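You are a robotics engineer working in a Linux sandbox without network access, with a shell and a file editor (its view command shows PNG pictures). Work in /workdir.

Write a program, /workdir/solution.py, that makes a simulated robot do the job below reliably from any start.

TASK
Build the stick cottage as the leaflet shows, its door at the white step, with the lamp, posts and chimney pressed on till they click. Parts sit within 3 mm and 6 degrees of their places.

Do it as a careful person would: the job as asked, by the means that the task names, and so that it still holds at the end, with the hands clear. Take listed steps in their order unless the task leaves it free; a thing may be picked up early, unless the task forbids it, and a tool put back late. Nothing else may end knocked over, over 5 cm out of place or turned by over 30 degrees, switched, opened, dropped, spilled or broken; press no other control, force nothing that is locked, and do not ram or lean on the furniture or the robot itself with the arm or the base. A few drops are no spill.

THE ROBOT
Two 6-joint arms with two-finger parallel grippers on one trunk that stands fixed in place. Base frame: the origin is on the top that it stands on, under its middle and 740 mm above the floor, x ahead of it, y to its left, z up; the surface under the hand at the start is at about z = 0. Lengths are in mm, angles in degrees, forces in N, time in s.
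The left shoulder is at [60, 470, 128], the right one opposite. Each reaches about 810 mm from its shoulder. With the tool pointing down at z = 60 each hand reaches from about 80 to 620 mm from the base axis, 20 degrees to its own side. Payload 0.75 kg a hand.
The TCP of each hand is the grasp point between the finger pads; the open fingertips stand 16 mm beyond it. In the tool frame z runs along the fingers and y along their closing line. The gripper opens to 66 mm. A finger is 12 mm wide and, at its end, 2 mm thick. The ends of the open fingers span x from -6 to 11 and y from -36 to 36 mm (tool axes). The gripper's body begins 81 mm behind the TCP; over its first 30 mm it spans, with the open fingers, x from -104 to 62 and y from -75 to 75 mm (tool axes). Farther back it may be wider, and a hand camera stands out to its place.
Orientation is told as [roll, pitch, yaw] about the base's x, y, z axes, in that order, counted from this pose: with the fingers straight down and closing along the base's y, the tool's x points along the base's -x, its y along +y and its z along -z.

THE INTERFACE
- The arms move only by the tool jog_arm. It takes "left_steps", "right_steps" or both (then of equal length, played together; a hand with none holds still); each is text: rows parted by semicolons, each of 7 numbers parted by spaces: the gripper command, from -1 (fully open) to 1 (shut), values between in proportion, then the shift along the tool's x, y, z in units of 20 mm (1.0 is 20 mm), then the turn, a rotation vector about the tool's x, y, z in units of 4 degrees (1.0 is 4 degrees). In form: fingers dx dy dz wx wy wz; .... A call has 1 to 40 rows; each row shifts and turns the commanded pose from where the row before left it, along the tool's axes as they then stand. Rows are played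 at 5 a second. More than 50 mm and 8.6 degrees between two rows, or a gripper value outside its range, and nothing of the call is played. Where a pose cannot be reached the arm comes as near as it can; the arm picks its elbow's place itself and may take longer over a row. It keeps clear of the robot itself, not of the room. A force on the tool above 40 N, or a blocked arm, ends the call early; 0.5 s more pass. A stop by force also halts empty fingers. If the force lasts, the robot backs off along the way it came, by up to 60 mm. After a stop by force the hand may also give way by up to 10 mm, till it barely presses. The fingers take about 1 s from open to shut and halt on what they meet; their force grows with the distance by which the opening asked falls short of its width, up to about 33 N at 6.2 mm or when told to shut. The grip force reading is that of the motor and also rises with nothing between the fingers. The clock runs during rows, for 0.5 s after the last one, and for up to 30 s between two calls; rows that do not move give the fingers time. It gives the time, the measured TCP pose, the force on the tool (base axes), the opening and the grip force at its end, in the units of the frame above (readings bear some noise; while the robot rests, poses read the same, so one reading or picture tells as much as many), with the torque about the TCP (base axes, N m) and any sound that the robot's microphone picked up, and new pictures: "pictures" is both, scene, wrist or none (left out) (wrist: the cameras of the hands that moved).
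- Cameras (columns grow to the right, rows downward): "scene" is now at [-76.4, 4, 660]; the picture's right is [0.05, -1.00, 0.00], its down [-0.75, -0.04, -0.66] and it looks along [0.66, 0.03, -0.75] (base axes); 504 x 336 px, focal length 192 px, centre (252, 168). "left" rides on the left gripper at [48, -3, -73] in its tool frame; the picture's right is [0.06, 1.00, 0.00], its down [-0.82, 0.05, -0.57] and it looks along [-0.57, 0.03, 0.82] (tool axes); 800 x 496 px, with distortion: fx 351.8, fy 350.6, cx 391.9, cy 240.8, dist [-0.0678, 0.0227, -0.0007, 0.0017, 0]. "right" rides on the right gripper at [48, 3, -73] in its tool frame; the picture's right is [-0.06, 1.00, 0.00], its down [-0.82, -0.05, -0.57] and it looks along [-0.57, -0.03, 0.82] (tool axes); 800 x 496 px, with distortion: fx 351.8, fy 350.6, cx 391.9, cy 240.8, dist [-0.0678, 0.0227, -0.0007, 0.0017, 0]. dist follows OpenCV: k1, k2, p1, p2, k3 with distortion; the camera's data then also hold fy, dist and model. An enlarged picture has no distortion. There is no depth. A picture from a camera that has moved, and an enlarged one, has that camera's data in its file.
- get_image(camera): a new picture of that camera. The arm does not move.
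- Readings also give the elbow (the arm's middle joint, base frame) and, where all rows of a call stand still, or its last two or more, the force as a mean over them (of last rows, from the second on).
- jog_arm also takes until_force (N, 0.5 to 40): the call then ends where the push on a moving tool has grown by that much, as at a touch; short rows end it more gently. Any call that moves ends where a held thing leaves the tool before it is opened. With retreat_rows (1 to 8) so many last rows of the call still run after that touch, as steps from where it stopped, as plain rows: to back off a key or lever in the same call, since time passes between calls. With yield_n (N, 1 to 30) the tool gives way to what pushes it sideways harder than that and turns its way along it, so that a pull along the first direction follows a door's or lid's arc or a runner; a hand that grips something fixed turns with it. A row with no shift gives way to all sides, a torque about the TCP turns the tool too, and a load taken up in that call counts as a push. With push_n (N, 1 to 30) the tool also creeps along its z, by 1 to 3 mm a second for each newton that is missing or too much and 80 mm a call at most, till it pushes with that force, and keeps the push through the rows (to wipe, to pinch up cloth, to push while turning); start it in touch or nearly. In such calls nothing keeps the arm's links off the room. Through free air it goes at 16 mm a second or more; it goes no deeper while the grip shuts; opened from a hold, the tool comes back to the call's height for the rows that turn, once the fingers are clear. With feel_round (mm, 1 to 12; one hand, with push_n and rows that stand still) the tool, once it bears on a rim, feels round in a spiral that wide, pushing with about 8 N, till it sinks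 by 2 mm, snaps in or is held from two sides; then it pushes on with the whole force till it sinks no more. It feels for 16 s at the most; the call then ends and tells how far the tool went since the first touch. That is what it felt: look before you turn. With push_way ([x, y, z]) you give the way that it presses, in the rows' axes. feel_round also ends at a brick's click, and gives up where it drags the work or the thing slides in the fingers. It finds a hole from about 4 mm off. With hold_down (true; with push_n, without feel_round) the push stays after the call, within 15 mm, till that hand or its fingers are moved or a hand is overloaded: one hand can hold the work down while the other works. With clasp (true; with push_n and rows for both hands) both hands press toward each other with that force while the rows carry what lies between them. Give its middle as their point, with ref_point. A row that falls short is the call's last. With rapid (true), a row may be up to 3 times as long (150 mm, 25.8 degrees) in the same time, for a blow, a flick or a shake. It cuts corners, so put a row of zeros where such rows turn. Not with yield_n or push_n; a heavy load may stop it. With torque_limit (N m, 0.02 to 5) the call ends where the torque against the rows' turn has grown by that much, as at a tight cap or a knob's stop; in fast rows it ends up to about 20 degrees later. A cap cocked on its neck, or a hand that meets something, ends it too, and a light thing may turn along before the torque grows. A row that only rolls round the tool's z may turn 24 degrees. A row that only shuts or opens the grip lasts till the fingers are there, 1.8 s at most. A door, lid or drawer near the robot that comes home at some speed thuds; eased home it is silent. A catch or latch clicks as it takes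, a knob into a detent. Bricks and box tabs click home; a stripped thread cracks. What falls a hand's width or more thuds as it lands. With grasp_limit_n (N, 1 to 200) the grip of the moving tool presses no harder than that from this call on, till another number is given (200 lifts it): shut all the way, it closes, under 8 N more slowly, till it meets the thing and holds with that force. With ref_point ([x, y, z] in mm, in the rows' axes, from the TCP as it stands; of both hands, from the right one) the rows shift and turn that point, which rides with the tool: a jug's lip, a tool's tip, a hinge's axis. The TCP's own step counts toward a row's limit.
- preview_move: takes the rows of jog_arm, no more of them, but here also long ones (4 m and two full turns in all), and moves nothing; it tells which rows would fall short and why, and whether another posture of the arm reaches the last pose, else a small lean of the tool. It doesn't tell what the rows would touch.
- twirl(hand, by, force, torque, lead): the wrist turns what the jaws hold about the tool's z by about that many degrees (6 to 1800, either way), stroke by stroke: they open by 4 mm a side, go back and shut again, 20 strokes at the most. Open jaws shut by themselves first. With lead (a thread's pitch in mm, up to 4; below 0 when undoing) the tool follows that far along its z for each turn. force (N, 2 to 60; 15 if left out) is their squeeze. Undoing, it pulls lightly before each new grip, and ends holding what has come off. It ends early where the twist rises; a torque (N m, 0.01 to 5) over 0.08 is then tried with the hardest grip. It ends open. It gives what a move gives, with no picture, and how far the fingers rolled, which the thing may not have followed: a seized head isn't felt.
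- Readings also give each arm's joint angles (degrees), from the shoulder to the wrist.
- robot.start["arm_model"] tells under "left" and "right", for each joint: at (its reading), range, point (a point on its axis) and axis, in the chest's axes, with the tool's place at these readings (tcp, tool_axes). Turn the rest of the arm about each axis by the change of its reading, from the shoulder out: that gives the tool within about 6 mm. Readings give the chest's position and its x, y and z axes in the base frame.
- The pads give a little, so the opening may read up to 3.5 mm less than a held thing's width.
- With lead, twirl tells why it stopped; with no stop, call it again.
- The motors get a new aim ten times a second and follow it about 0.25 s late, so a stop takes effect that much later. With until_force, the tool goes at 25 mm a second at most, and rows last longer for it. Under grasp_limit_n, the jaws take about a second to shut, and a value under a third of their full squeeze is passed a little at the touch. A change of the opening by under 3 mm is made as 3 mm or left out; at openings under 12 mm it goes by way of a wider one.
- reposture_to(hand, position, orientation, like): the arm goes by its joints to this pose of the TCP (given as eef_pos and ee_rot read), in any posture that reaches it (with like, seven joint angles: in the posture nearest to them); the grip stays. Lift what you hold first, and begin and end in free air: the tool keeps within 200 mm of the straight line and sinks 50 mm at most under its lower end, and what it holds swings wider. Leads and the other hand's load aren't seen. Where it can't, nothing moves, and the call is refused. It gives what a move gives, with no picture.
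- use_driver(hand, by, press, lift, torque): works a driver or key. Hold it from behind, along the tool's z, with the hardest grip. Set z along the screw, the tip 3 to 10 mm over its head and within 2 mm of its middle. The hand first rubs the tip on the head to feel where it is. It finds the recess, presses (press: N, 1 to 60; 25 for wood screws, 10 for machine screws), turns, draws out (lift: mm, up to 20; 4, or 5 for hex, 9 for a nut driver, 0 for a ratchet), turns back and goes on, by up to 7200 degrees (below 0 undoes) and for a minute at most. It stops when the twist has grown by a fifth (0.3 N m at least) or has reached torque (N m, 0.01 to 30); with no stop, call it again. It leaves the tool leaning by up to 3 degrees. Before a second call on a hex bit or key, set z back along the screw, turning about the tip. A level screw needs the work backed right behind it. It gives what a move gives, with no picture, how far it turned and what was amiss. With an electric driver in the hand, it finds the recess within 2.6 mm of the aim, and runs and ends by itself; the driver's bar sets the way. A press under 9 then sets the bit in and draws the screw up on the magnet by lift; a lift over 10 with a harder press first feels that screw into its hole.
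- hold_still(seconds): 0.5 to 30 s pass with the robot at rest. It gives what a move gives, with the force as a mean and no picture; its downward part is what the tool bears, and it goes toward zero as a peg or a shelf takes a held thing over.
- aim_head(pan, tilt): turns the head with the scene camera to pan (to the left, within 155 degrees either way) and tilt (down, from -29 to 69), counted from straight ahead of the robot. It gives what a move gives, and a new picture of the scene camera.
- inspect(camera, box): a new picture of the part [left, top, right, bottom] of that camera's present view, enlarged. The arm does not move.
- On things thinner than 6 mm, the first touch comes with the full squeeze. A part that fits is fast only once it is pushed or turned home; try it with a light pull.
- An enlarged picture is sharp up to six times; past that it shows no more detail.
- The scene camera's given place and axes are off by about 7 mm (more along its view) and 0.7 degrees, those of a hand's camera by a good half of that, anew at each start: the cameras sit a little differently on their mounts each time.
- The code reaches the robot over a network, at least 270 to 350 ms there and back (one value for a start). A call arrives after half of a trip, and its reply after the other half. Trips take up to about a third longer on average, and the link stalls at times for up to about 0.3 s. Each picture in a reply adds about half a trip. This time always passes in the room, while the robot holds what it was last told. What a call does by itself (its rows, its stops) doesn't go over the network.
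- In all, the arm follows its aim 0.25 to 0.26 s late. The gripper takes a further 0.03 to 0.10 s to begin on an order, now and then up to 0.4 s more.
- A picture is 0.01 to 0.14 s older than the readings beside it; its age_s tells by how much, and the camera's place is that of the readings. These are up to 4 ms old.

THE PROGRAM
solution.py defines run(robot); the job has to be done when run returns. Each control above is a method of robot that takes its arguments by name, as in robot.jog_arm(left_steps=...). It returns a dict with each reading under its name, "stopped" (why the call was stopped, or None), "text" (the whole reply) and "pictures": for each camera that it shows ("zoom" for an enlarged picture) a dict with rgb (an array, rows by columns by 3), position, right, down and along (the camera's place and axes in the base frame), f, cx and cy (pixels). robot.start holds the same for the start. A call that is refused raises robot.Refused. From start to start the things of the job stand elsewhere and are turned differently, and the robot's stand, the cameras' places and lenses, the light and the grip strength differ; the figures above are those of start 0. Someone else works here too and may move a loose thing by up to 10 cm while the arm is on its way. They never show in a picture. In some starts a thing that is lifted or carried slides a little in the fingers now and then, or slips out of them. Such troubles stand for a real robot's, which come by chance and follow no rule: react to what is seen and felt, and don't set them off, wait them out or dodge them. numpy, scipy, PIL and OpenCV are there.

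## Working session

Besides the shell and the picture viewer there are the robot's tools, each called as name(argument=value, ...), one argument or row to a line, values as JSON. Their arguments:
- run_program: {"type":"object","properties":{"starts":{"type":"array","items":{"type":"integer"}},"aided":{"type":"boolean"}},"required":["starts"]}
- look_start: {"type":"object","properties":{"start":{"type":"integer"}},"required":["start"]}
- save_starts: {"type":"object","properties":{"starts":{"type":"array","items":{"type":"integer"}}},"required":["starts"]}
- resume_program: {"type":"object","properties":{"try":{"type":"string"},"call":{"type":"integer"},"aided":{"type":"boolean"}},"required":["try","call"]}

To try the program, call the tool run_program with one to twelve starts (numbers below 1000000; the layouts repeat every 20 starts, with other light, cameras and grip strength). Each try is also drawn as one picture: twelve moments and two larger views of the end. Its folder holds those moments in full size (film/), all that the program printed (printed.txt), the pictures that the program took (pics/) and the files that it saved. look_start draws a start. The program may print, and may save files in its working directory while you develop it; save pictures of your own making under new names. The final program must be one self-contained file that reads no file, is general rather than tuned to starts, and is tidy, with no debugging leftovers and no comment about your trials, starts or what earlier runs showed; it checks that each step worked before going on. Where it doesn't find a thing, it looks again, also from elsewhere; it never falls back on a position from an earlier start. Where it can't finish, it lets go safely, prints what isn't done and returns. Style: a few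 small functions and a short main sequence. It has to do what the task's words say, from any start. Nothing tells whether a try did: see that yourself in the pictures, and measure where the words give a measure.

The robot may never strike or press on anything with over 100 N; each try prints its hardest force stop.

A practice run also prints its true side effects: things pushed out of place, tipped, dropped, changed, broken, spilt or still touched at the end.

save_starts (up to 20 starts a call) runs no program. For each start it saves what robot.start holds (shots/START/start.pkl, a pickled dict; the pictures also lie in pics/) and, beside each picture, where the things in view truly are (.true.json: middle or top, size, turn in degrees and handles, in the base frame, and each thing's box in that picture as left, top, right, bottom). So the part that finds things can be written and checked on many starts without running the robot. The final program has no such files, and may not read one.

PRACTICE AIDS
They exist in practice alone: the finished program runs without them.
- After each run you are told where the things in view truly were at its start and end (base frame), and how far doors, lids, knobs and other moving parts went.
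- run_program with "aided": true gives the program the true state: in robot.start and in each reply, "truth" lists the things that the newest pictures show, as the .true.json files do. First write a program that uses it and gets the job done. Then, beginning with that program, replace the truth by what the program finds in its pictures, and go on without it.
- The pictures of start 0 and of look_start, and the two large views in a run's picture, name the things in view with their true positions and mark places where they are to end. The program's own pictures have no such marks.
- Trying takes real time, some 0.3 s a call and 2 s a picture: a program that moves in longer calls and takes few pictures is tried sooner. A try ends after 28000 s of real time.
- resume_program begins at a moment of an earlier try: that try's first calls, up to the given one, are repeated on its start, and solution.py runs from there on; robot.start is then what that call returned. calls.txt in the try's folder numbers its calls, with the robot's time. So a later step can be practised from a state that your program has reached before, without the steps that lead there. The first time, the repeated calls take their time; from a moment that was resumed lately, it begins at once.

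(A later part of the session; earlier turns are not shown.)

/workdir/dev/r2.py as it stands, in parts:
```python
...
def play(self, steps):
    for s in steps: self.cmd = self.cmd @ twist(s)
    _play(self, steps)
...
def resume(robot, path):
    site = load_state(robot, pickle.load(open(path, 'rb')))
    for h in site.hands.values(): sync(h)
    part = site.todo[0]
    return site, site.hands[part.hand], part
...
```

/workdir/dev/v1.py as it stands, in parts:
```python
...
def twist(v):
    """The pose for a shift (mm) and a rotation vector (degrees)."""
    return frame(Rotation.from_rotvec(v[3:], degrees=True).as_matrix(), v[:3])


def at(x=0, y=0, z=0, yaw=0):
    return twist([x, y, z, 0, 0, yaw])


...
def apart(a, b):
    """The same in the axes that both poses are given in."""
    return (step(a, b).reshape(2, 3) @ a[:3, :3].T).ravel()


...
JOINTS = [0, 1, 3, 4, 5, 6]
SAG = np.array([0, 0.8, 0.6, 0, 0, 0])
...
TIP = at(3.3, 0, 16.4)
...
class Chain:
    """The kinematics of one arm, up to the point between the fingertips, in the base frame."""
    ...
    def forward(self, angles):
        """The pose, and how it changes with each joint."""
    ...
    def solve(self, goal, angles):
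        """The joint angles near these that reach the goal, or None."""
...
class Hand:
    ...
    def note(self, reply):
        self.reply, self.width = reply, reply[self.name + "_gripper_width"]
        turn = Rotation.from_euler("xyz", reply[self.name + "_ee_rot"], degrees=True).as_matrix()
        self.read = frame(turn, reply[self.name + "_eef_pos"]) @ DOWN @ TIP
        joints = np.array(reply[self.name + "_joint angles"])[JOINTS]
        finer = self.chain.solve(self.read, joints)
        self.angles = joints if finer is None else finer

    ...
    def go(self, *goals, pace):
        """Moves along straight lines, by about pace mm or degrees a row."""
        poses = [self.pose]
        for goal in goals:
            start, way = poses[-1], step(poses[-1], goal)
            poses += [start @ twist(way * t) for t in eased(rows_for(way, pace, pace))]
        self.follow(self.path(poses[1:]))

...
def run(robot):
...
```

```bash
cd /workdir; grep -v "by reading" runs/046_start2019/printed.txt | awk '/===== back right/{p=1} p' | cut -c1-190 | head -120
```

```text
===== back right post lean 0 t 88.2
  seen [-0.15 -0.08  0.08 -0.11 -0.06 -0.18] 0.82 0.0
  seen [-0.04 -0.02 -0.1   0.03 -0.09  0.16] 0.77 0.0
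  at grasp [-0.3  -1.03 -0.24  0.21 -0.15  0.19]
  held [ 0.03  0.89  0.43  0.8  -0.18  0.17] w 15.1
     plot plot [-0.23 -0.2  -0.19] 1 0.72
     held change [ 0.14 -0.63  0.64 -0.61 -0.3   0.05] 0.83 5
   by sight   [ -1.57   2.16 -12.09   0.74   0.32  -0.14]
     plot plot [-0.3  -0.19 -0.12] 1 0.76
     held change [ 0.01 -0.18  0.08 -0.13  0.2  -0.28] 0.84 5
   by sight   [-0.7  -0.3  -0.22  0.34  0.25  0.18]
  in [ 0.65 -0.94  8.59 -0.44 -0.35 -0.17]
  STIRRED [ 0.38 -1.11  8.53 -0.64 -0.05 -0.06]
  STIRRED [ 0.15  0.55  2.02  0.46 -0.16 -0.07]
     plot plot [-0.33  0.09  0.08] 1 0.8
     held change [ 0.26 -0.28 -0.14 -0.21 -0.22 -0.46] 0.77 1
  in by sight [ 0.34 -0.17  1.86  0.25 -0.37 -0.73]
  down [ 0.34 -0.17  1.86  0.25 -0.37 -0.73]
  press 5 [ 0.34 -0.15  1.86  0.35 -0.37 -0.73]
      !! 142.4 None ['heard: snap'] w 15.1
  press 15 [ 0.15  0.32  0.66  0.55 -0.37 -0.73]
     plot plot [-0.08  0.17  0.07] 1 0.83
  FINAL back right post [ 0.1  -0.31 -0.03 -0.11 -0.13 -0.3 ] 0.77
===== front right post lean 0 t 147.0
  seen [-0.03 -0.02  0.03 -0.09 -0.   -0.44] 0.74 0.0
  seen [-0.18 -0.03 -0.13 -0.08 -0.12  0.29] 0.79 0.0
  at grasp [ 0.62  0.59 -1.01  0.36 -0.36  0.73]
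  held [ 0.25 -0.25 -0.17 -0.26  0.37  0.88] w 15.1
     plot plot [-0.36  0.12  0.01] 1 0.78
     held change [ 0.24 -0.27  0.77 -0.18 -0.15 -0.57] 0.7 5
   by sight   [ -2.09   1.75 -13.88   0.66   0.38   0.51]
     plot plot [-0.32  0.13  0.02] 1 0.77
     held change [-0.16  0.09 -0.12  0.09  0.06 -0.05] 0.75 5
   by sight   [ 0.75  0.22 -0.37 -0.44 -0.25 -0.05]
  in [-0.39  0.06  5.75  0.24  0.05  0.07]
     plot plot [-0.36  0.13  0.02] 1 0.78
     held change [-0.04  0.04 -0.1   0.02  0.1   0.17] 0.66 1
  in by sight [-0.43  0.08  5.78  0.24  0.16  0.23]
  down [-0.43  0.08  5.78  0.24  0.16  0.23]
  press 5 [-0.61  2.13  1.82  0.64  0.26  0.24]
      !! 200.0 None ['heard: snap'] w 15.1
  press 15 [-0.57  1.98  0.71  0.74  0.16  0.14]
     plot plot [-0.26  1.74 -0.42] 1 0.79
  FINAL front right post [ 0.08 -0.38 -0.23 -0.19  0.02  0.3 ] 0.75
===== back left post lean 0 t 204.2
  seen [ 0.02 -0.14  0.02 -0.06 -0.12 -0.26] 0.84 0.0
  seen [-0.14 -0.01  0.04 -0.03  0.    0.24] 0.77 0.0
  at grasp [-0.83 -0.03 -0.53  0.15 -0.04 -0.03]
  held [-1.21  0.44  0.57  0.38 -0.02  0.12] w 15.1
     plot plot [-0.2   1.67 -0.42] 1 0.75
     held change [ 0.86 -0.62 -0.15 -0.58 -0.75  0.32] 0.77 5
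   by sight   [ -1.19   2.24 -13.42   0.97   0.55  -0.52]
     plot plot [-0.18  1.67 -0.4 ] 1 0.76
     held change [-0.16  0.07  0.18  0.03  0.06  0.21] 0.73 5
   by sight   [ 0.24  0.35 -0.18  0.14  0.37  0.18]
  in [-0.54 -0.75  8.4   0.07 -0.18  0.12]
  STIRRED [-0.32 -0.94  8.09 -0.44 -0.26 -0.37]
  STIRRED [-0.17 -0.96  7.92 -0.44 -0.07 -0.16]
      !! 252.3 None ['heard: snap'] w 15.1
  STIRRED [-0.36  0.    0.27  0.27  0.22 -0.06]
     plot plot [ 0.05  1.46 -0.41] 1 0.77
     held change [ 0.83 -0.07 -0.2  -0.05 -0.55 -0.11] 0.67 1
  in by sight [ 0.34  0.18  0.05  0.21 -0.33 -0.16]
  down [ 0.34  0.18  0.05  0.21 -0.33 -0.16]
  press 5 [ 0.64 -0.12  0.05  0.21 -0.33 -0.16]
  press 15 [ 0.87 -0.23  0.04  0.21 -0.43 -0.06]
  press 18 [ 1.07 -0.23 -0.06  0.21 -0.43 -0.06]
  press 21 [ 1.29 -0.42 -0.17  0.21 -0.53 -0.06]
  press 24 [ 1.6  -0.37 -1.27  0.41 -0.54  0.13]
  press 27 [ 1.82  0.12 -6.65  0.92 -0.45  0.23]
  press 27 [  2.2    0.78 -12.05   1.32  -0.56   0.43]
  AGAIN
     plot plot [0.35 4.42 0.11] 3 0.34
Looking again, for with the back left post the plot is not where it was.
  truth []
      look left False [-1.03  1.46 -0.69 -0.28 -0.16  0.14] [-0.25  0.39 -0.51 -0.12 -0.04  0.05]
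     plot plot [-0.74  6.22 -0.04] 3 0.2
  find plot [(array([-2.86,  6.13, -0.44]), 0.18, 0.71)]
      look left False [-0.48  0.82 -1.22 -0.09  0.1   0.11] [-0.41  0.49 -1.14 -0.1   0.04  0.11]
  find plot [(array([-7.64,  5.53,  3.38]), 0.16, 0.13), (array([-19.55, 250.31,   5.04]), 0.18, 0.09), (array([-25.61, 256.1 ,  11.24]), 0.13, 0.12), (array([-57.29, 257.85,  50.85]), 0.04,
  find plot [(array([ 3.79, -1.97, -1.37]), 0.08, 0.22), (array([-40.83, -43.23,   0.11]), 0.08, 0.15), (array([-46.59, -78.87,  19.1 ]), 0.04, 0.16), (array([-39.94, -77.28,  24.56]), 0.07,
Stopped at the back left post: the plot is not seen standing on the board. Not built in: back left post, front left post, plain wall, left window wall, right window wall, door wall, roof, ch
CLICKS 4 t 401.6
```

View /workdir/runs/046_start2019/film.png

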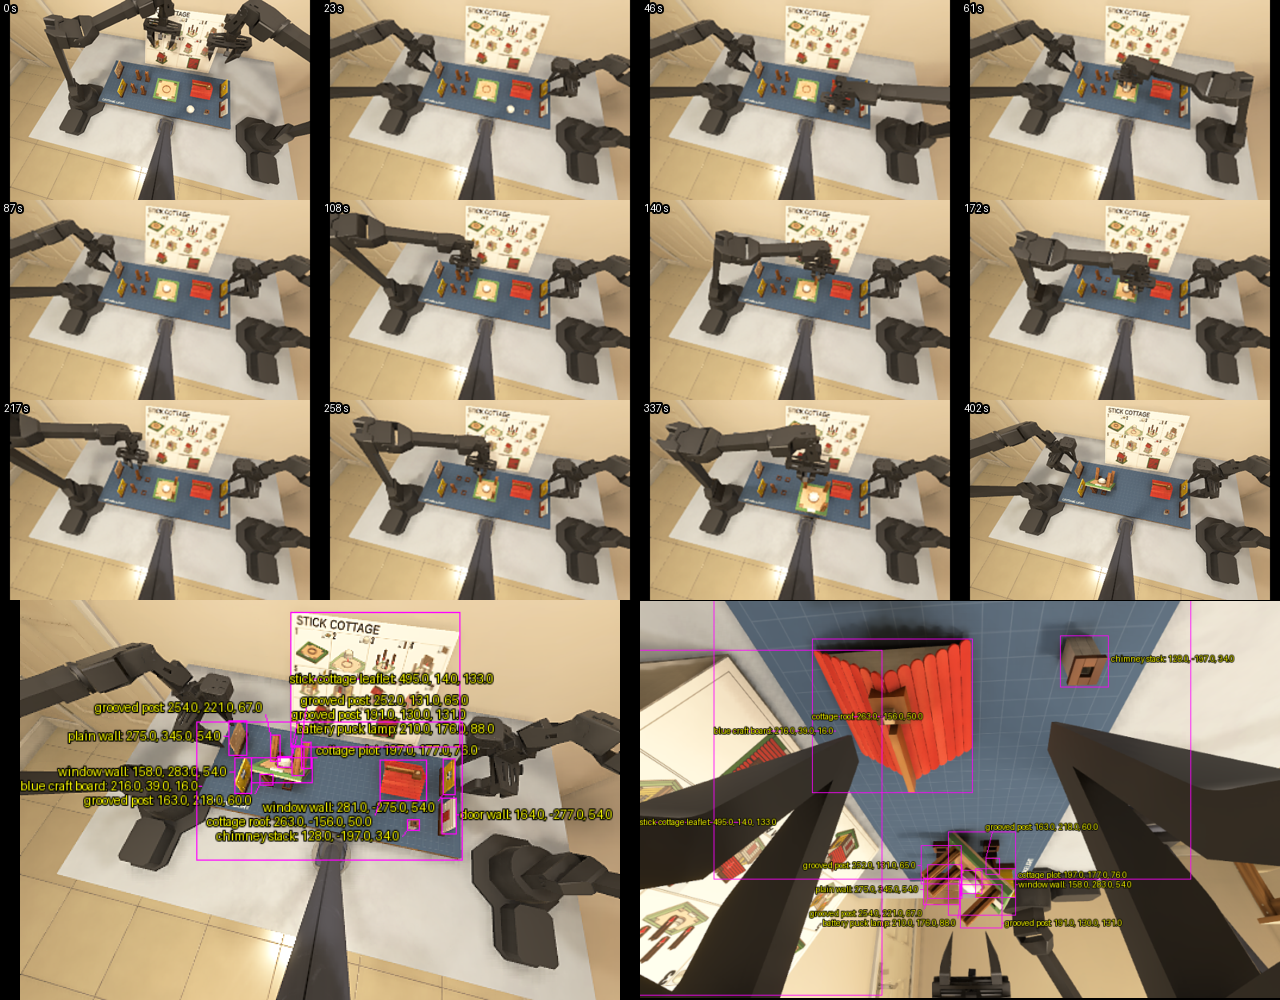

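```bash
cd /workdir && cat > dev/fr.py <<'E'
import sys, pickle, numpy as np
sys.path.insert(0,'/workdir/dev')
from v1 import *
def load(run):
    d=pickle.load(open(f'/workdir/runs/{run}/moves.pkl','rb')); out={}
    for name in ('left','right'):
        ch=Chain.__new__(Chain); ch.__dict__.update(d['chains'][name])
        M=[m for m in d['moves'] if m[0]==name]
        st=pickle.load(open(f'/workdir/shots/{int(run.split("start")[1])%20}/start.pkl','rb'))
        cum=np.eye(4); rows=[]
        for m in M:
            path=[]
            for s in m[1]:
                cum=cum@twist(np.r_[np.round(s[:3]/20,5)*20,np.round(s[3:]/4,5)*4]); path.append(cum)
            rows.append(dict(cum=cum,path=path,q=m[2],read=m[3],stop=m[4],load=m[5],names=m[6],head=m[7]))
        out[name]=(ch,rows)
    return out
if __name__=='__main__':
    for name,(ch,rows) in load(sys.argv[1]).items():
        if name!=sys.argv[2]: continue
        # start command from a first guess
        r=rows[2]; c0=ch.forward(r['q']-SAG)[0]@inv(TIP)@inv(r['cum'])
        for r in rows:
            qc=ch.solve(c0@r['cum']@TIP,r['q'])
            print(r['names'][2:5],r['load'],'q',r['q'].round(0),'lag',None if qc is None else qc-r['q'],r['head'])
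E
./py dev/fr.py 046_start2017 right | cut -c1-220 | head -120
```

```text
['swing', 'travel', 'stand_by'] None q [ 32. -11. 116.  17.  65. -63.] lag [-0.04 -0.87 -0.47  0.15 -0.04 -0.31] [-1. -1.  1.  1. -1. -1.]
['survey', 'run', '<module>'] None q [ 32. -11. 116.  17.  65. -63.] lag [-0.03 -0.83 -0.55  0.15  0.03 -0.39] [-1. -1.  1.  1. -1. -1.]
['build_in', 'run', '<module>'] None q [ 32. -11. 116.  17.  65. -63.] lag [ 0.  -0.8 -0.6 -0.   0.   0. ] [-1. -1.  1.  1. -1. -1.]
['swing', 'travel', 'take'] None q [ 65.  12. 104.  -1.  64.  67.] lag [ 0.61  0.1  -0.5   0.05  0.28  0.06] [ 1.  1.  1. -1. -1.  1.]
['come_in', 'descend', 'take'] None q [ 65.  13. 105.  -1.  62.  67.] lag [ 0.71 -0.09 -0.46 -0.16  0.19 -0.06] [ 1.  1.  1.  1. -1.  1.]
['go', 'descend', 'take'] None q [ 65.  15. 107.  -1.  58.  67.] lag [ 0.34 -0.1  -0.55  0.03  0.5  -0.43] [ 0.  1.  1.  0. -1.  0.]
['build_in', 'run', '<module>'] None q [ 65.  15. 107.  -1.  58.  67.] lag [ 0.38 -0.1  -0.63 -0.19  0.52  0.14] [ 0.  1.  1.  0. -1.  0.]
['go', 'take', 'build_in'] lamp q [ 65.  13. 106.  -1.  61.  67.] lag [ 0.36 -1.15 -1.58  0.04  0.69 -0.04] [ 0. -1. -1.  0.  1.  0.]
['swing', 'travel', 'put'] lamp q [63. 49. 41. -1. 90. 65.] lag [-0.03 -1.52 -0.42  0.09  0.05 -0.16] [-1. -1.  1.  1. -1. -1.]
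['come_in', 'line_up', 'put'] lamp q [63. 49. 46. -2. 87. 66.] lag [ 0.68  0.01 -1.3   0.13  0.29 -0.03] [ 1.  1.  1.  1. -1.  1.]
['come_in', 'line_up', 'put'] lamp q [63. 50. 44. -2. 88. 66.] lag [ 0.68 -0.07 -1.7   0.11  0.54 -0.1 ] [ 1.  1.  1.  1. -1.  1.]
['come_in', 'line_up', 'put'] lamp q [64. 49. 43. -2. 88. 66.] lag [ 0.57  0.31 -2.24  0.04  1.1  -0.1 ] [ 1.  1.  1.  1. -1.  1.]
['come_in', 'line_up', 'put'] lamp q [63. 49. 44. -2. 88. 66.] lag [ 0.72  0.42 -2.59  0.14  1.39 -0.06] [ 1.  1.  1.  1. -1.  1.]
['come_in', 'line_up', 'put'] lamp q [64. 49. 43. -2. 88. 66.] lag [ 0.64  0.25 -1.95  0.23  0.96 -0.03] [ 1.  1.  1.  1. -1.  1.]
['go', 'enter', 'put'] lamp q [64. 49. 45. -2. 86. 66.] lag [ 0.34  0.44 -1.95  0.05  1.08 -0.41] [ 0.  1.  1.  0. -1.  0.]
['press', 'send_home', 'put'] lamp q [64. 50. 44. -2. 87. 66.] lag [ 0.34 -0.82 -1.63  0.03  0.71 -0.36] [0. 0. 0. 0. 0. 0.]
['press', 'send_home', 'put'] lamp q [64. 50. 44. -2. 87. 66.] lag [ 0.37 -0.55 -1.57 -0.09  0.66 -0.3 ] [0. 0. 0. 0. 0. 0.]
['press', 'send_home', 'put'] lamp q [63. 50. 43. -1. 88. 66.] lag [ 0.37 -1.03 -1.8   0.01  0.43 -0.12] [0. 0. 0. 0. 0. 0.]
['put', 'build_in', 'run'] lamp q [63. 50. 43. -1. 88. 66.] lag [ 0.4  -1.08 -1.65 -0.06  0.73 -0.09] [0. 0. 0. 0. 0. 0.]
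['go', 'release', 'put'] None q [63. 50. 34. -1. 97. 66.] lag [ 0.4   0.91 -3.66 -0.06  1.36 -0.16] [ 0.  1. -1.  0.  1.  0.]
['swing', 'travel', 'stand_by'] None q [ 31. -10. 115.  18.  65. -64.] lag [ 0.26 -0.84 -0.34  0.16 -0.07 -0.13] [-1. -1.  1.  1. -1. -1.]
['build_in', 'run', '<module>'] None q [ 31. -10. 115.  18.  65. -64.] lag [ 0.25 -0.78 -0.38  0.15  0.11 -0.05] [-1. -1.  1.  1. -1. -1.]
['build_in', 'run', '<module>'] None q [ 31. -10. 115.  18.  65. -64.] lag [ 0.21 -0.9  -0.33 -0.03  0.33  0.1 ] [-1. -1.  1.  1. -1. -1.]
['swing', 'travel', 'take'] None q [  31.    4.  106.   -2.   71. -147.] lag [ 1.06  0.01 -1.45 -0.2   0.23 -0.17] [ 1.  1. -1. -1.  1. -1.]
['come_in', 'descend', 'take'] None q [  31.    5.  106.   -2.   69. -146.] lag [ 1.02  0.14 -0.62  0.04  0.25  0.22] [ 1.  1.  1.  1. -1.  1.]
['come_in', 'descend', 'take'] None q [  32.    5.  106.   -1.   69. -147.] lag [ 0.9   0.1  -0.69 -0.24  0.38  0.44] [ 1.  1.  1.  1. -1.  1.]
['come_in', 'descend', 'take'] None q [  31.    5.  106.   -2.   69. -147.] lag [ 0.89  0.24 -0.63  0.06  0.32  0.26] [ 1.  1.  1.  1. -1.  1.]
['go', 'descend', 'take'] None q [  31.    7.  109.   -2.   64. -146.] lag [ 0.55  0.05 -0.63 -0.05  0.29 -0.06] [ 0.  1.  1.  0. -1.  0.]
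['build_in', 'run', '<module>'] None q [  31.    7.  110.   -2.   63. -147.] lag [ 0.53  0.   -0.65 -0.15  0.41 -0.04] [ 0.  1.  1.  0. -1.  0.]
['go', 'take', 'build_in'] right window wall q [  31.    6.  108.   -2.   67. -147.] lag [ 0.6  -1.   -1.54 -0.36  0.48  0.19] [ 0. -1. -1.  0.  1.  0.]
['swing', 'travel', 'put'] right window wall q [  61.   45.   29.    3.  110. -116.] lag [ 0.62  0.47 -2.91  0.09  1.38  0.29] [ 1.  1. -1.  1.  1.  1.]
['come_in', 'line_up', 'put'] right window wall q [  60.   43.   35.    4.  106. -117.] lag [ 0.79 -0.82 -2.03  0.19  0.69 -0.29] [ 1. -1.  1.  1. -1. -1.]
['come_in', 'line_up', 'put'] right window wall q [  61.   43.   34.    4.  106. -116.] lag [ 0.72 -1.   -1.87  0.18  0.71 -0.44] [ 1. -1.  1.  1. -1. -1.]
['come_in', 'line_up', 'put'] right window wall q [  60.   43.   34.    4.  107. -116.] lag [ 0.88 -1.05 -1.28  0.08  0.13 -0.35] [ 1. -1.  1.  1. -1. -1.]
['come_in', 'line_up', 'put'] right window wall q [  61.   43.   35.    4.  105. -117.] lag [ 0.91 -0.68 -2.5  -0.07  1.08 -0.01] [ 1. -1.  1.  1. -1. -1.]
['come_in', 'line_up', 'put'] right window wall q [  61.   42.   36.    3.  105. -116.] lag [ 0.84 -0.76 -2.24  0.24  0.94 -0.46] [ 1. -1.  1.  1. -1. -1.]
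['go', 'enter', 'put'] right window wall q [  63.   37.   48.   -1.   95. -115.] lag [ 0.93 -0.98 -1.77 -0.27  0.75  0.22] [ 1. -1.  1. -1. -1.  1.]
['go', 'send_home', 'put'] right window wall q [  63.   38.   58.   -2.   85. -116.] lag [ 0.83  0.07 -1.02  0.09  0.38 -0.15] [ 1.  1.  1. -1. -1. -1.]
['put', 'build_in', 'run'] right window wall q [  63.   38.   59.   -1.   84. -116.] lag [ 0.81  0.1  -1.63 -0.22  0.93 -0.05] [ 1.  1.  1. -1. -1. -1.]
['go', 'release', 'put'] None q [  63.   37.   50.   -1.   93. -116.] lag [ 0.49 -1.22 -1.97 -0.06  0.41  0.19] [ 0. -1. -1. -0.  1. -0.]
['build_in', 'run', '<module>'] None q [  63.   37.   50.   -1.   93. -116.] lag [ 0.51 -1.16 -1.76 -0.19  0.41  0.11] [ 0. -1. -1. -0.  1. -0.]
['swing', 'travel', 'take'] None q [ 49. -18. 128. -10.  62.  55.] lag [ 0.3  -0.45 -0.56 -0.19  0.15  0.37] [-1. -1.  1. -1. -1.  1.]
['come_in', 'descend', 'take'] None q [ 49. -16. 130. -10.  60.  55.] lag [ 0.7   0.51 -0.79 -0.21  0.13  0.07] [ 1.  1.  1.  1. -1.  1.]
['come_in', 'descend', 'take'] None q [ 49. -16. 129. -10.  60.  55.] lag [ 0.66  0.41 -0.76 -0.19  0.29  0.13] [ 1.  1.  1.  1. -1.  1.]
['go', 'descend', 'take'] None q [ 49. -13. 133. -11.  54.  56.] lag [ 0.32  0.45 -0.64 -0.12  0.11  0.16] [ 0.  1.  1. -1. -1.  1.]
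['build_in', 'run', '<module>'] None q [ 49. -13. 133. -11.  54.  56.] lag [ 0.46  0.4  -0.68 -0.19  0.13  0.03] [ 0.  1.  1. -1. -1.  1.]
['go', 'take', 'build_in'] door wall q [ 49. -15. 131. -10.  59.  54.] lag [ 0.6  -0.34 -1.54 -0.49  0.23  0.49] [ 0. -1. -1.  1.  1. -1.]
['swing', 'travel', 'put'] door wall q [ 67.  30.  56.   4.  80. -22.] lag [ 0.83  0.7  -3.13  0.16  1.06 -0.36] [ 1.  1. -1.  1.  1. -1.]
['come_in', 'line_up', 'put'] door wall q [ 67.  31.  55.   4.  81. -22.] lag [ 0.74 -1.19 -1.43  0.29  0.45 -0.51] [ 1. -1.  1.  1. -1. -1.]
['come_in', 'line_up', 'put'] door wall q [ 67.  30.  57.   4.  80. -22.] lag [ 0.81 -1.02 -1.71  0.08  0.68 -0.32] [ 1. -1.  1.  1. -1. -1.]
['go', 'enter', 'put'] door wall q [ 68.  36.  50.   2.  86. -21.] lag [ 0.81 -0.03 -1.93 -0.22  0.3   0.24] [ 1.  1. -1. -1.  1.  1.]
['go', 'send_home', 'put'] door wall q [ 68.  36.  61.   2.  74. -22.] lag [ 0.74  0.26 -1.14 -0.08  0.26 -0.34] [ 1.  1.  1. -0. -1. -1.]
['go', 'put', 'build_in'] door wall q [ 68.  36.  46.   2.  89. -21.] lag [ 0.44  0.32 -2.7  -0.14  1.    0.36] [ 0.  1. -1. -1.  1.  1.]
['come_in', 'line_up', 'put'] door wall q [ 67.  30.  56.   4.  80. -23.] lag [ 0.75 -1.21 -1.35  0.48  0.3  -0.48] [ 1. -1.  1.  1. -1. -1.]
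['come_in', 'line_up', 'put'] door wall q [ 67.  30.  57.   5.  80. -23.] lag [ 0.88 -1.35 -1.17 -0.05  0.27 -0.09] [ 1. -1.  1.  1. -1. -1.]
['come_in', 'line_up', 'put'] door wall q [ 67.  30.  57.   5.  80. -23.] lag [ 0.86 -1.61 -0.64 -0.03 -0.11 -0.43] [ 1. -1.  1.  1. -1. -1.]
['come_in', 'line_up', 'put'] door wall q [ 67.  30.  58.   5.  79. -23.] lag [ 0.86 -1.3  -1.16  0.17  0.41 -0.45] [ 1. -1.  1.  1. -1. -1.]
['come_in', 'line_up', 'put'] door wall q [ 67.  30.  57.   5.  79. -23.] lag [ 0.88 -1.47 -0.8   0.19  0.11 -0.36] [ 1. -1.  1.  1. -1. -1.]
['go', 'enter', 'put'] door wall q [ 68.  35.  52.   2.  84. -21.] lag [ 0.92 -0.1  -1.86 -0.22  0.46  0.17] [ 1.  1. -1. -1.  1.  1.]
['go', 'send_home', 'put'] door wall q [ 68.  36.  61.   2.  74. -23.] lag [ 0.84  0.05 -1.23 -0.13  0.59 -0.49] [ 1.  1.  1. -0. -1. -1.]
['put', 'build_in', 'run'] door wall q [ 68.  36.  61.   2.  74. -23.] lag [ 0.83 -0.36 -1.14  0.    0.43 -0.12] [ 1.  1.  1. -0. -1. -1.]
['go', 'release', 'put'] None q [ 68.  33.  57.   2.  81. -23.] lag [ 0.17 -1.49 -1.9  -0.13  0.48  0.39] [-1. -1. -1. -0.  1.  1.]
['build_in', 'run', '<module>'] None q [ 68.  33.  57.   2.  82. -23.] lag [ 0.16 -1.42 -1.61 -0.01  0.15  0.24] [-1. -1. -1. -0.  1.  1.]
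['swing', 'travel', 'take'] None q [ 41.  11.  99.  12.  61. -52.] lag [ 0.28 -1.06 -0.8   0.12  0.08 -0.1 ] [-1. -1.  1.  1. -1. -1.]
['come_in', 'descend', 'take'] None q [ 42.  12. 100.  12.  59. -52.] lag [ 0.92 -0.03 -0.85 -0.03  0.55 -0.03] [ 1.  1.  1.  1. -1. -1.]
['come_in', 'descend', 'take'] None q [ 42.  12. 100.  11.  60. -52.] lag [ 1.04 -0.17 -0.58  0.13  0.08  0.09] [ 1.  1.  1.  1. -1. -1.]
['come_in', 'descend', 'take'] None q [ 42.  11. 100.  11.  59. -52.] lag [ 0.99  0.06 -1.11  0.27  0.71 -0.36] [ 1.  1.  1.  1. -1. -1.]
['go', 'descend', 'take'] None q [ 42.  13. 102.  12.  55. -53.] lag [ 0.67 -0.11 -0.79  0.23  0.63 -0.37] [ 0.  1.  1.  1. -1. -1.]
['build_in', 'run', '<module>'] None q [ 42.  13. 102.  12.  56. -53.] lag [ 0.7  -0.24 -0.85 -0.12  0.3   0.18] [ 0.  1.  1.  1. -1. -1.]
['go', 'take', 'build_in'] roof q [ 42.  12. 101.  12.  59. -52.] lag [ 0.7  -1.28 -1.86 -0.41  0.57  0.74] [ 0. -1. -1. -1.  1.  1.]
['swing', 'travel', 'put'] roof q [ 63.  39.  42.   5.  87. -25.] lag [ 0.77  0.51 -3.33 -0.06  1.34  0.2 ] [ 1.  1. -1. -1.  1.  1.]
['come_in', 'line_up', 'put'] roof q [ 62.  38.  45.   6.  84. -26.] lag [ 0.94 -1.33 -1.68  0.27  0.67 -0.36] [ 1. -1.  1.  1. -1. -1.]
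['come_in', 'line_up', 'put'] roof q [ 63.  37.  47.   6.  83. -27.] lag [ 0.96 -1.29 -1.9   0.03  0.74 -0.13] [ 1. -1.  1.  1. -1. -1.]
['come_in', 'line_up', 'put'] roof q [ 63.  38.  46.   6.  84. -26.] lag [ 0.87 -1.47 -1.4   0.22  0.39 -0.36] [ 1. -1.  1.  1. -1. -1.]
['go', 'enter', 'put'] roof q [ 63.  37.  48.   6.  82. -27.] lag [ 0.53 -1.55 -1.34 -0.03  0.37  0.05] [ 0. -1.  1.  0. -1. -1.]
['go', 'send_home', 'put'] roof q [ 63.  37.  48.   6.  82. -27.] lag [ 0.28  0.12 -2.35 -0.11  0.89  0.56] [-1.  1. -1. -1.  1.  1.]
['put', 'build_in', 'run'] roof q [ 63.  37.  48.   6.  82. -26.] lag [ 0.29  0.1  -2.33 -0.1   0.9   0.09] [-1.  1. -1. -1.  1.  1.]
['go', 'release', 'put'] None q [ 62.  36.  43.   6.  89. -26.] lag [ 0.15 -0.67 -3.52  0.2   1.32  0.31] [-1. -1. -1. -0.  1.  1.]
['build_in', 'run', '<module>'] None q [ 62.  35.  42.   6.  89. -26.] lag [ 0.21 -0.51 -2.81  0.1   0.85  0.27] [-1. -1. -1. -0.  1.  1.]
['swing', 'travel', 'take'] None q [ 55.  -6. 126.   6.  51. -37.] lag [ 0.34  0.24 -1.14  0.01  0.72 -0.21] [-1.  1.  1.  1. -1. -1.]
['come_in', 'descend', 'take'] None q [ 56.  -5. 127.   6.  50. -37.] lag [ 0.83  0.16 -0.89  0.11  0.33 -0.08] [ 1.  1.  1.  1. -1. -1.]
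['go', 'descend', 'take'] None q [ 56.  -1. 130.   7.  44. -38.] lag [ 0.46 -0.06 -0.52  0.23  0.42 -0.37] [ 0.  1.  1.  1. -1. -1.]
['build_in', 'run', '<module>'] None q [ 56.  -1. 130.   7.  44. -38.] lag [ 0.56 -0.14 -0.63 -0.22  0.5  -0.03] [ 0.  1.  1.  1. -1. -1.]
['go', 'take', 'build_in'] chimney q [ 56.  -4. 128.   6.  48. -37.] lag [ 0.57 -0.88 -1.54 -0.11  0.46  0.23] [ 0. -1. -1. -1.  1.  1.]
['swing', 'travel', 'put'] chimney q [ 62.  35.  46.   3.  91. -27.] lag [ 0.81  0.39 -2.84  0.07  1.    0.39] [ 1.  1. -1. -1.  1.  1.]
['come_in', 'line_up', 'put'] chimney q [ 61.  34.  48.   4.  89. -28.] lag [ 0.92 -1.05 -1.92  0.08  0.87  0.17] [ 1. -1.  1.  1. -1.  1.]
['come_in', 'line_up', 'put'] chimney q [ 62.  34.  49.   4.  89. -28.] lag [ 0.73 -1.32 -1.31  0.47  0.39  0.25] [ 1. -1.  1.  1. -1.  1.]
['go', 'enter', 'put'] chimney q [ 62.  33.  51.   4.  87. -28.] lag [ 0.41 -0.86 -1.56  0.32  0.64 -0.53] [ 0. -1.  1.  0. -1. -1.]
['go', 'enter', 'put'] chimney q [ 62.  34.  51.   4.  87. -28.] lag [ 0.39  0.27 -2.33  0.35  0.77  0.32] [ 0.  1. -1.  1.  1.  1.]
['press', 'send_home', 'put'] chimney q [ 62.  34.  51.   4.  87. -28.] lag [ 0.47 -0.25 -1.74  0.18  0.83 -0.23] [0. 0. 0. 0. 0. 0.]
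['press', 'send_home', 'put'] chimney q [ 62.  34.  51.   4.  87. -28.] lag [ 0.43 -0.3  -1.88  0.22  0.92 -0.16] [0. 0. 0. 0. 0. 0.]
['put', 'build_in', 'run'] chimney q [ 62.  34.  51.   4.  88. -28.] lag [ 0.46 -0.31 -1.85  0.05  0.81 -0.23] [0. 0. 0. 0. 0. 0.]
['go', 'release', 'put'] None q [ 61.  35.  42.   4.  97. -27.] lag [ 0.23  0.25 -2.91  0.11  1.04  0.27] [-1.  1. -1.  1.  1.  1.]
['swing', 'travel', 'stand_by'] None q [ 31. -11. 115.  18.  65. -64.] lag [ 0.5  -0.76 -0.56  0.16  0.22  0.09] [-1. -1.  1.  1. -1. -1.]
['clear_away', 'run', '<module>'] None q [ 31. -11. 115.  18.  65. -64.] lag [ 0.51 -0.85 -0.49 -0.06  0.07  0.29] [-1. -1.  1.  1. -1. -1.]
```

```bash
cd /workdir && cat > dev/fr2.py <<'E'
from fr import *
D=[];Z=[]
for run in ('046_start2016','046_start2017','046_start2018','046_start2019'):
    for name,(ch,rows) in load(run).items():
        for a,b in zip(rows,rows[1:]):
            cmd=inv(a['cum'])@b['cum']
            pa=a['read']@inv(TIP); pb=b['read']@inv(TIP)
            e=apart(pa@cmd,pb)
            r=pb[:2,3]-ch.point[1,:2]; u=r/norm(r); R=np.array([[u[0],u[1],0],[-u[1],u[0],0],[0,0,1]])
            e=np.r_[R@e[:3],R@e[3:]]
            qe=b['q']-ch.solve(pa@cmd@TIP,b['q']) if ch.solve(pa@cmd@TIP,b['q']) is not None else np.full(6,np.nan)
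            if a['names'][2]==b['names'][2]=='come_in' and (a['head']==b['head']).all(): D.append(np.r_[e,qe,b['q'][2]])
            if np.allclose(cmd,np.eye(4)) and b['names'][0]=='grip' and not b['load'] and 'take' in b['names'][:2] and a['names'][2]!='go': Z.append(np.r_[e,qe,b['q'][2]])
            elif np.allclose(cmd,np.eye(4)) and 'stand_by' in b['names'][:2]: Z.append(np.r_[e,qe,b['q'][2]])
for T in (np.array(D),np.array(Z)):
  for lo,hi in ((0,55),(55,80),(80,140)):
    X=T[(T[:,12]>lo)&(T[:,12]<=hi)]
    if len(X)<4: continue
    print(lo,hi,len(X),'cart sd',X[:,:6].std(0),'joint sd',X[:,6:12].std(0))
    print(np.corrcoef(X[:,6:12].T)[2], np.corrcoef(X[:,:6].T)[[0,1,2]].round(1).tolist())
print(np.array(Z)[:30])
E
cd dev && ../py fr2.py
```

```text
0 55 43 cart sd [0.43 0.69 1.35 0.16 0.21 0.18] joint sd [0.07 0.28 0.55 0.16 0.45 0.18]
[-0.2  -0.89  1.    0.28 -0.97  0.02] [[1.0, -0.1, 0.3, -0.2, -0.3, -0.1], [-0.1, 1.0, -0.1, 0.5, -0.1, 0.3], [0.3, -0.1, 1.0, -0.1, -0.4, 0.1]]
55 80 29 cart sd [0.64 0.57 0.83 0.18 0.21 0.17] joint sd [0.09 0.2  0.37 0.18 0.33 0.2 ]
[-0.07 -0.91  1.    0.06 -0.89  0.01] [[1.0, -0.5, 0.4, 0.1, -0.3, 0.2], [-0.5, 1.0, -0.1, 0.2, 0.2, 0.0], [0.4, -0.1, 1.0, 0.3, -0.4, -0.1]]
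80 140 31 cart sd [0.64 0.84 0.79 0.17 0.24 0.16] joint sd [0.1  0.15 0.23 0.19 0.28 0.19]
[ 0.05 -0.72  1.   -0.01 -0.85  0.16] [[1.0, -0.3, 0.7, -0.3, -0.4, 0.1], [-0.3, 1.0, -0.4, 0.6, 0.3, 0.1], [0.7, -0.4, 1.0, -0.4, -0.4, 0.1]]
80 140 30 cart sd [0.74 0.53 0.7  0.09 0.16 0.12] joint sd [0.13 0.2  0.13 0.1  0.12 0.15]
[-0.63 -0.82  1.   -0.09 -0.22 -0.3 ] [[1.0, -0.0, -0.4, 0.2, 0.2, -0.0], [-0.0, 1.0, -0.1, 0.1, 0.1, 0.3], [-0.4, -0.1, 1.0, -0.2, -0.7, -0.1]]
[[ -0.22  -0.02  -0.1   -0.05   0.08  -0.04  -0.03   0.03  -0.01   0.03   0.09  -0.04 120.54]
 [ -1.28   0.74   0.6    0.01  -0.42   0.26  -0.25  -0.53   0.43   0.14  -0.28  -0.15 120.98]
 [  0.03   1.08   0.3   -0.21  -0.23   0.14  -0.4   -0.08   0.1    0.34  -0.06  -0.4  121.51]
 [ -0.14  -0.01  -0.1    0.    -0.    -0.    -0.01  -0.02   0.04   0.    -0.02  -0.01 115.95]
 [ -0.49  -0.11   0.2    0.14   0.01   0.03  -0.13  -0.06   0.05   0.17   0.11  -0.18 115.99]
 [ -0.2   -0.23   0.2    0.14   0.01   0.04  -0.14  -0.01  -0.01   0.17   0.11  -0.2  115.78]
 [ -1.93  -1.64   1.    -0.16  -0.35   0.06  -0.33  -0.56   0.39   0.01  -0.08  -0.45 116.17]
 [  0.66  -0.31   0.1   -0.1   -0.28  -0.01  -0.    -0.04   0.06  -0.01  -0.29  -0.09 116.18]
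 [ -0.19   0.12  -0.1   -0.    -0.    -0.    -0.03  -0.03   0.04   0.01  -0.01  -0.04 119.71]
 [ -1.82   0.89   0.6    0.01  -0.21   0.27  -0.26  -0.52   0.39   0.05  -0.08  -0.03 120.09]
 [ -0.14   0.03  -0.1    0.     0.    -0.    -0.01  -0.02   0.04   0.    -0.01  -0.02 120.38]
 [ -0.21  -0.09  -0.2   -0.     0.    -0.1   -0.01  -0.04   0.08  -0.01  -0.06   0.08 115.8 ]
 [ -0.24   0.34  -0.     0.07  -0.07   0.3   -0.03  -0.03   0.05   0.15   0.03  -0.39 115.85]
 [  0.36  -0.04   0.2   -0.05  -0.21   0.03   0.01  -0.06   0.05   0.02  -0.18  -0.09 114.88]
 [  1.17   0.45  -0.1    0.09  -0.2    0.07   0.04   0.12  -0.05   0.17  -0.22  -0.15 114.83]
 [  0.02   0.64   0.     0.2    0.08   0.17  -0.02   0.09  -0.07   0.22   0.15  -0.2  114.82]
 [ -0.14   0.03  -0.1   -0.    -0.    -0.    -0.01  -0.02   0.04   0.    -0.02  -0.02 107.26]
 [ -2.47   0.62   2.1   -0.11  -0.19  -0.27  -0.28  -0.56   0.27   0.19   0.3   -0.52 107.53]
 [ -0.22  -0.03   0.1   -0.14   0.02  -0.03  -0.08  -0.01   0.01   0.14   0.08  -0.13 106.34]
 [ -0.14  -0.04  -0.1   -0.     0.    -0.    -0.01  -0.02   0.04   0.    -0.02  -0.02 110.38]
 [ -0.79   0.43   0.2    0.04   0.08   0.13   0.03  -0.09   0.05   0.02   0.15  -0.07 110.43]
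 [ -0.11  -0.4   -0.     0.09  -0.04   0.1   -0.14   0.01   0.02   0.14   0.04  -0.28 112.02]
 [ -0.4   -1.15   1.7    0.06  -0.34  -0.11  -0.29  -0.32   0.06   0.16   0.01  -0.23 112.09]
 [ -0.13   0.18   0.     0.05  -0.13   0.17  -0.03  -0.06   0.09   0.12  -0.07  -0.27 111.53]
 [ -0.14   0.    -0.2    0.     0.    -0.    -0.01  -0.02   0.05   0.01  -0.02  -0.02 134.65]
 [ -1.54   0.48  -1.5    0.01   0.14   0.06  -0.24  -0.17   0.36  -0.01  -0.01  -0.19 135.01]
 [ -0.07  -0.21  -1.7    0.01   0.27  -0.17   0.12   0.26   0.13  -0.06  -0.11  -0.08 135.47]
 [ -0.28   0.05  -0.2   -0.06   0.08  -0.     0.06  -0.01   0.02  -0.1    0.03   0.1  128.01]
 [ -0.69  -0.24  -0.3   -0.08  -0.05   0.16  -0.08  -0.12   0.15   0.01  -0.01  -0.27 128.16]
 [ -0.25  -0.17  -0.1    0.    -0.     0.1   -0.08  -0.02   0.03   0.05   0.05  -0.2  128.63]]
```

```bash
cd /workdir && cat > dev/n.py <<'E'
def save_state(*a): pass
def keep(*a): pass
def run(robot):
    site, hand, part = resume(robot, '/workdir/runs/041_start2012/state_lined.pkl')
    hand.go(at(z=25) @ hand.pose, pace=4)
    def show(tag, ref):
        print(tag, apart(ref, hand.read), np.array(hand.reply['right_joint angles'])[JOINTS], hand.angles, hand.reply['right_contact_force'], hand.reply['time'])
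    down = inv(hand.read[:3, :3]) @ [0, 0, -1]
    side = inv(hand.read[:3, :3]) @ [1, 0, 0]
    def S(v): return np.r_[v, 0, 0, 0]
    Z = np.zeros(6)
    for label, seq in (('big', [S(-10 * down), Z, Z, S(10 * down), Z, Z]),
                       ('fine', [S(-10 * down), Z, Z] + [S(down * d) for d in -np.diff(10 * np.linspace(1, 0, 11) ** 1.6)] + [Z, Z]),
                       ('side', [S(-10 * down + 6 * side), Z, Z] + [S(-1.5 * side + down)] * 4 + [S(down)] * 6 + [Z, Z])):
        hand.play(seq); ref = hand.read
        for i in range(8):
            hand.play(seq); show(label, ref)
    ref = hand.read
    for i in range(6):
        hand.play([Z] * 3); show('still', ref)
    for i in range(3):
        hand.note(robot.hold_still(seconds=1)); show('hold', ref)
    for i in range(24):
        hand.play([S(0.3 * down)]); show('tiny', ref)
E
./mk r2.py n.py
```

```text
(no output)
```

resume_program(
  try="041_start2012",
  call=419,
)

```text
start 2012: the program ran to its end; ended at 978 s after 64 calls; force stops 0; side effects: ct chimney is still touched; picture: runs/047_start2012/film.png
truly, at the start (base frame, mm): cottage plot middle [367.0, 64.0, 29.0], turned -89.0 degrees; plain wall middle [422.0, 371.0, 54.0], turned 1.0 degrees; window wall middle [306.0, 308.0, 54.0], turned 1.0 degrees; window wall middle [437.0, -249.0, 54.0], turned 1.0 degrees; door wall middle [320.0, -252.0, 54.0], turned 1.0 degrees; cottage roof middle [417.0, -129.0, 50.0], turned -89.0 degrees; battery puck lamp middle [281.0, -88.0, 32.0], turned -89.0 degrees; grooved post middle [319.0, 188.0, 59.0], turned -89.0 degrees; grooved post middle [409.0, 191.0, 59.0], turned -89.0 degrees; grooved post middle [318.0, 243.0, 59.0], turned -89.0 degrees; grooved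 post middle [408.0, 246.0, 59.0], turned -89.0 degrees; chimney stack middle [283.0, -173.0, 34.0], turned -89.0 degrees; blue craft board middle [367.0, 64.0, 16.0], turned -89.0 degrees; stick cottage leaflet middle [646.0, 58.0, 133.0], turned -89.0 degrees
truly, at the end (base frame, mm): cottage plot middle [360.0, 65.0, 29.0], turned -87.0 degrees; window wall middle [358.0, 110.0, 68.0], turned 3.0 degrees; window wall middle [363.0, 20.0, 68.0], turned 3.0 degrees; door wall middle [315.0, 63.0, 68.0], turned 93.0 degrees; cottage roof middle [360.0, 64.0, 125.0], turned -88.0 degrees; battery puck lamp middle [360.0, 65.0, 46.0], turned -83.0 degrees; grooved post middle [318.0, 18.0, 63.0], turned -87.0 degrees; grooved post middle [408.0, 23.0, 63.0], turned -88.0 degrees; grooved post middle [313.0, 108.0, 63.0], turned -87.0 degrees; grooved post middle [403.0, 112.0, 63.0], turned -88.0 degrees; chimney stack middle [359.0, 33.0, 181.0], turned -87.0 degrees; blue craft board middle [367.0, 64.0, 16.0], turned -89.0 degrees; stick cottage leaflet middle [646.0, 58.0, 133.0], turned -89.0 degrees
22  0.71  1.22  0.38 -0.3   0.08] [ 54.2  36.2  44.6  15.4  80.7 -33.4] [ 54.2   36.06  44.87  15.46  80.48 -33.45] [7.2, 10.6, 3.3] 960.1
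tiny [-1.12  0.91  0.52  0.38 -0.3   0.08] [ 54.2  36.2  44.8  15.4  80.5 -33.4] [ 54.2   36.1   44.95  15.47  80.37 -33.47] [8.1, 10.9, 3.8] 961.2
tiny [-1.22  0.81  0.52  0.38 -0.3   0.08] [ 54.2  36.1  44.9  15.4  80.5 -33.4] [ 54.21  36.05  45.03  15.47  80.34 -33.48] [7.5, 9.9, 4.3] 962.4
tiny [-1.32  0.78  0.51  0.28 -0.29  0.08] [ 54.2  36.1  44.9  15.4  80.5 -33.4] [ 54.23  36.13  44.86  15.4   80.5  -33.41] [6.6, 10.3, 3.3] 963.6
tiny [-1.32  0.68 -0.59  0.28 -0.29  0.08] [ 54.2  36.1  45.1  15.4  80.3 -33.4] [ 54.23  36.04  45.22  15.41  80.23 -33.49] [8.1, 9.5, 4.1] 964.7
tiny [-1.42  0.68 -0.59  0.28 -0.29  0.08] [ 54.2  36.1  45.2  15.4  80.3 -33.4] [ 54.24  36.02  45.26  15.41  80.22 -33.49] [7.5, 9.3, 4.3] 965.9
tiny [-1.52  0.58 -0.59  0.28 -0.29  0.08] [ 54.2  36.1  45.2  15.4  80.3 -33.5] [ 54.24  35.98  45.34  15.41  80.18 -33.5 ] [6.9, 9.3, 3.0] 966.9
tiny [-1.52  0.58 -0.59  0.28 -0.29  0.08] [ 54.2  36.   45.2  15.4  80.3 -33.5] [ 54.24  35.98  45.34  15.41  80.18 -33.5 ] [7.1, 9.5, 2.7] 968.0
tiny [-1.55  0.75 -2.69  0.19 -0.19  0.02] [ 54.3  36.   45.6  15.4  80.  -33.5] [ 54.25  36.06  45.58  15.42  79.98 -33.47] [8.0, 12.3, 3.4] 969.2
tiny [-1.65  0.75 -2.69  0.19 -0.19  0.02] [ 54.3  36.   45.6  15.4  79.9 -33.5] [ 54.26  36.04  45.62  15.42  79.96 -33.47] [7.8, 11.2, 4.6] 970.3
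tiny [-1.75  0.65 -2.69  0.19 -0.19  0.02] [ 54.3  36.   45.7  15.4  79.9 -33.5] [ 54.26  35.99  45.7   15.42  79.93 -33.48] [7.1, 10.4, 3.2] 971.5
tiny [-1.65  0.65 -3.89  0.19 -0.19  0.02] [ 54.3  36.   45.9  15.4  79.7 -33.6] [ 54.25  35.95  45.99  15.44  79.68 -33.56] [7.5, 10.6, 3.4] 972.6
tiny [-1.75  0.55 -3.89  0.19 -0.19  0.02] [ 54.3  36.   46.   15.4  79.7 -33.6] [ 54.26  35.91  46.07  15.44  79.65 -33.56] [7.8, 10.9, 3.6] 973.7
tiny [-1.85  0.55 -3.89  0.19 -0.19  0.02] [ 54.3  35.9  46.   15.4  79.7 -33.6] [ 54.26  35.89  46.11  15.43  79.63 -33.56] [7.9, 10.3, 3.0] 974.8
tiny [-1.65  0.75 -4.89  0.19 -0.19  0.02] [ 54.3  35.9  46.3  15.4  79.4 -33.6] [ 54.26  35.94  46.22  15.44  79.48 -33.61] [8.5, 11.3, 4.0] 976.0
tiny [-1.75  0.65 -4.79  0.19 -0.19  0.02] [ 54.3  35.9  46.3  15.4  79.4 -33.6] [ 54.26  35.9   46.27  15.44  79.47 -33.61] [6.9, 9.0, 2.7] 977.0
tiny [-1.85  0.65 -4.79  0.19 -0.19  0.12] [ 54.3  35.9  46.3  15.4  79.4 -33.6] [ 54.26  35.91  46.25  15.48  79.5  -33.7 ] [5.5, 8.6, 2.3] 978.1
```

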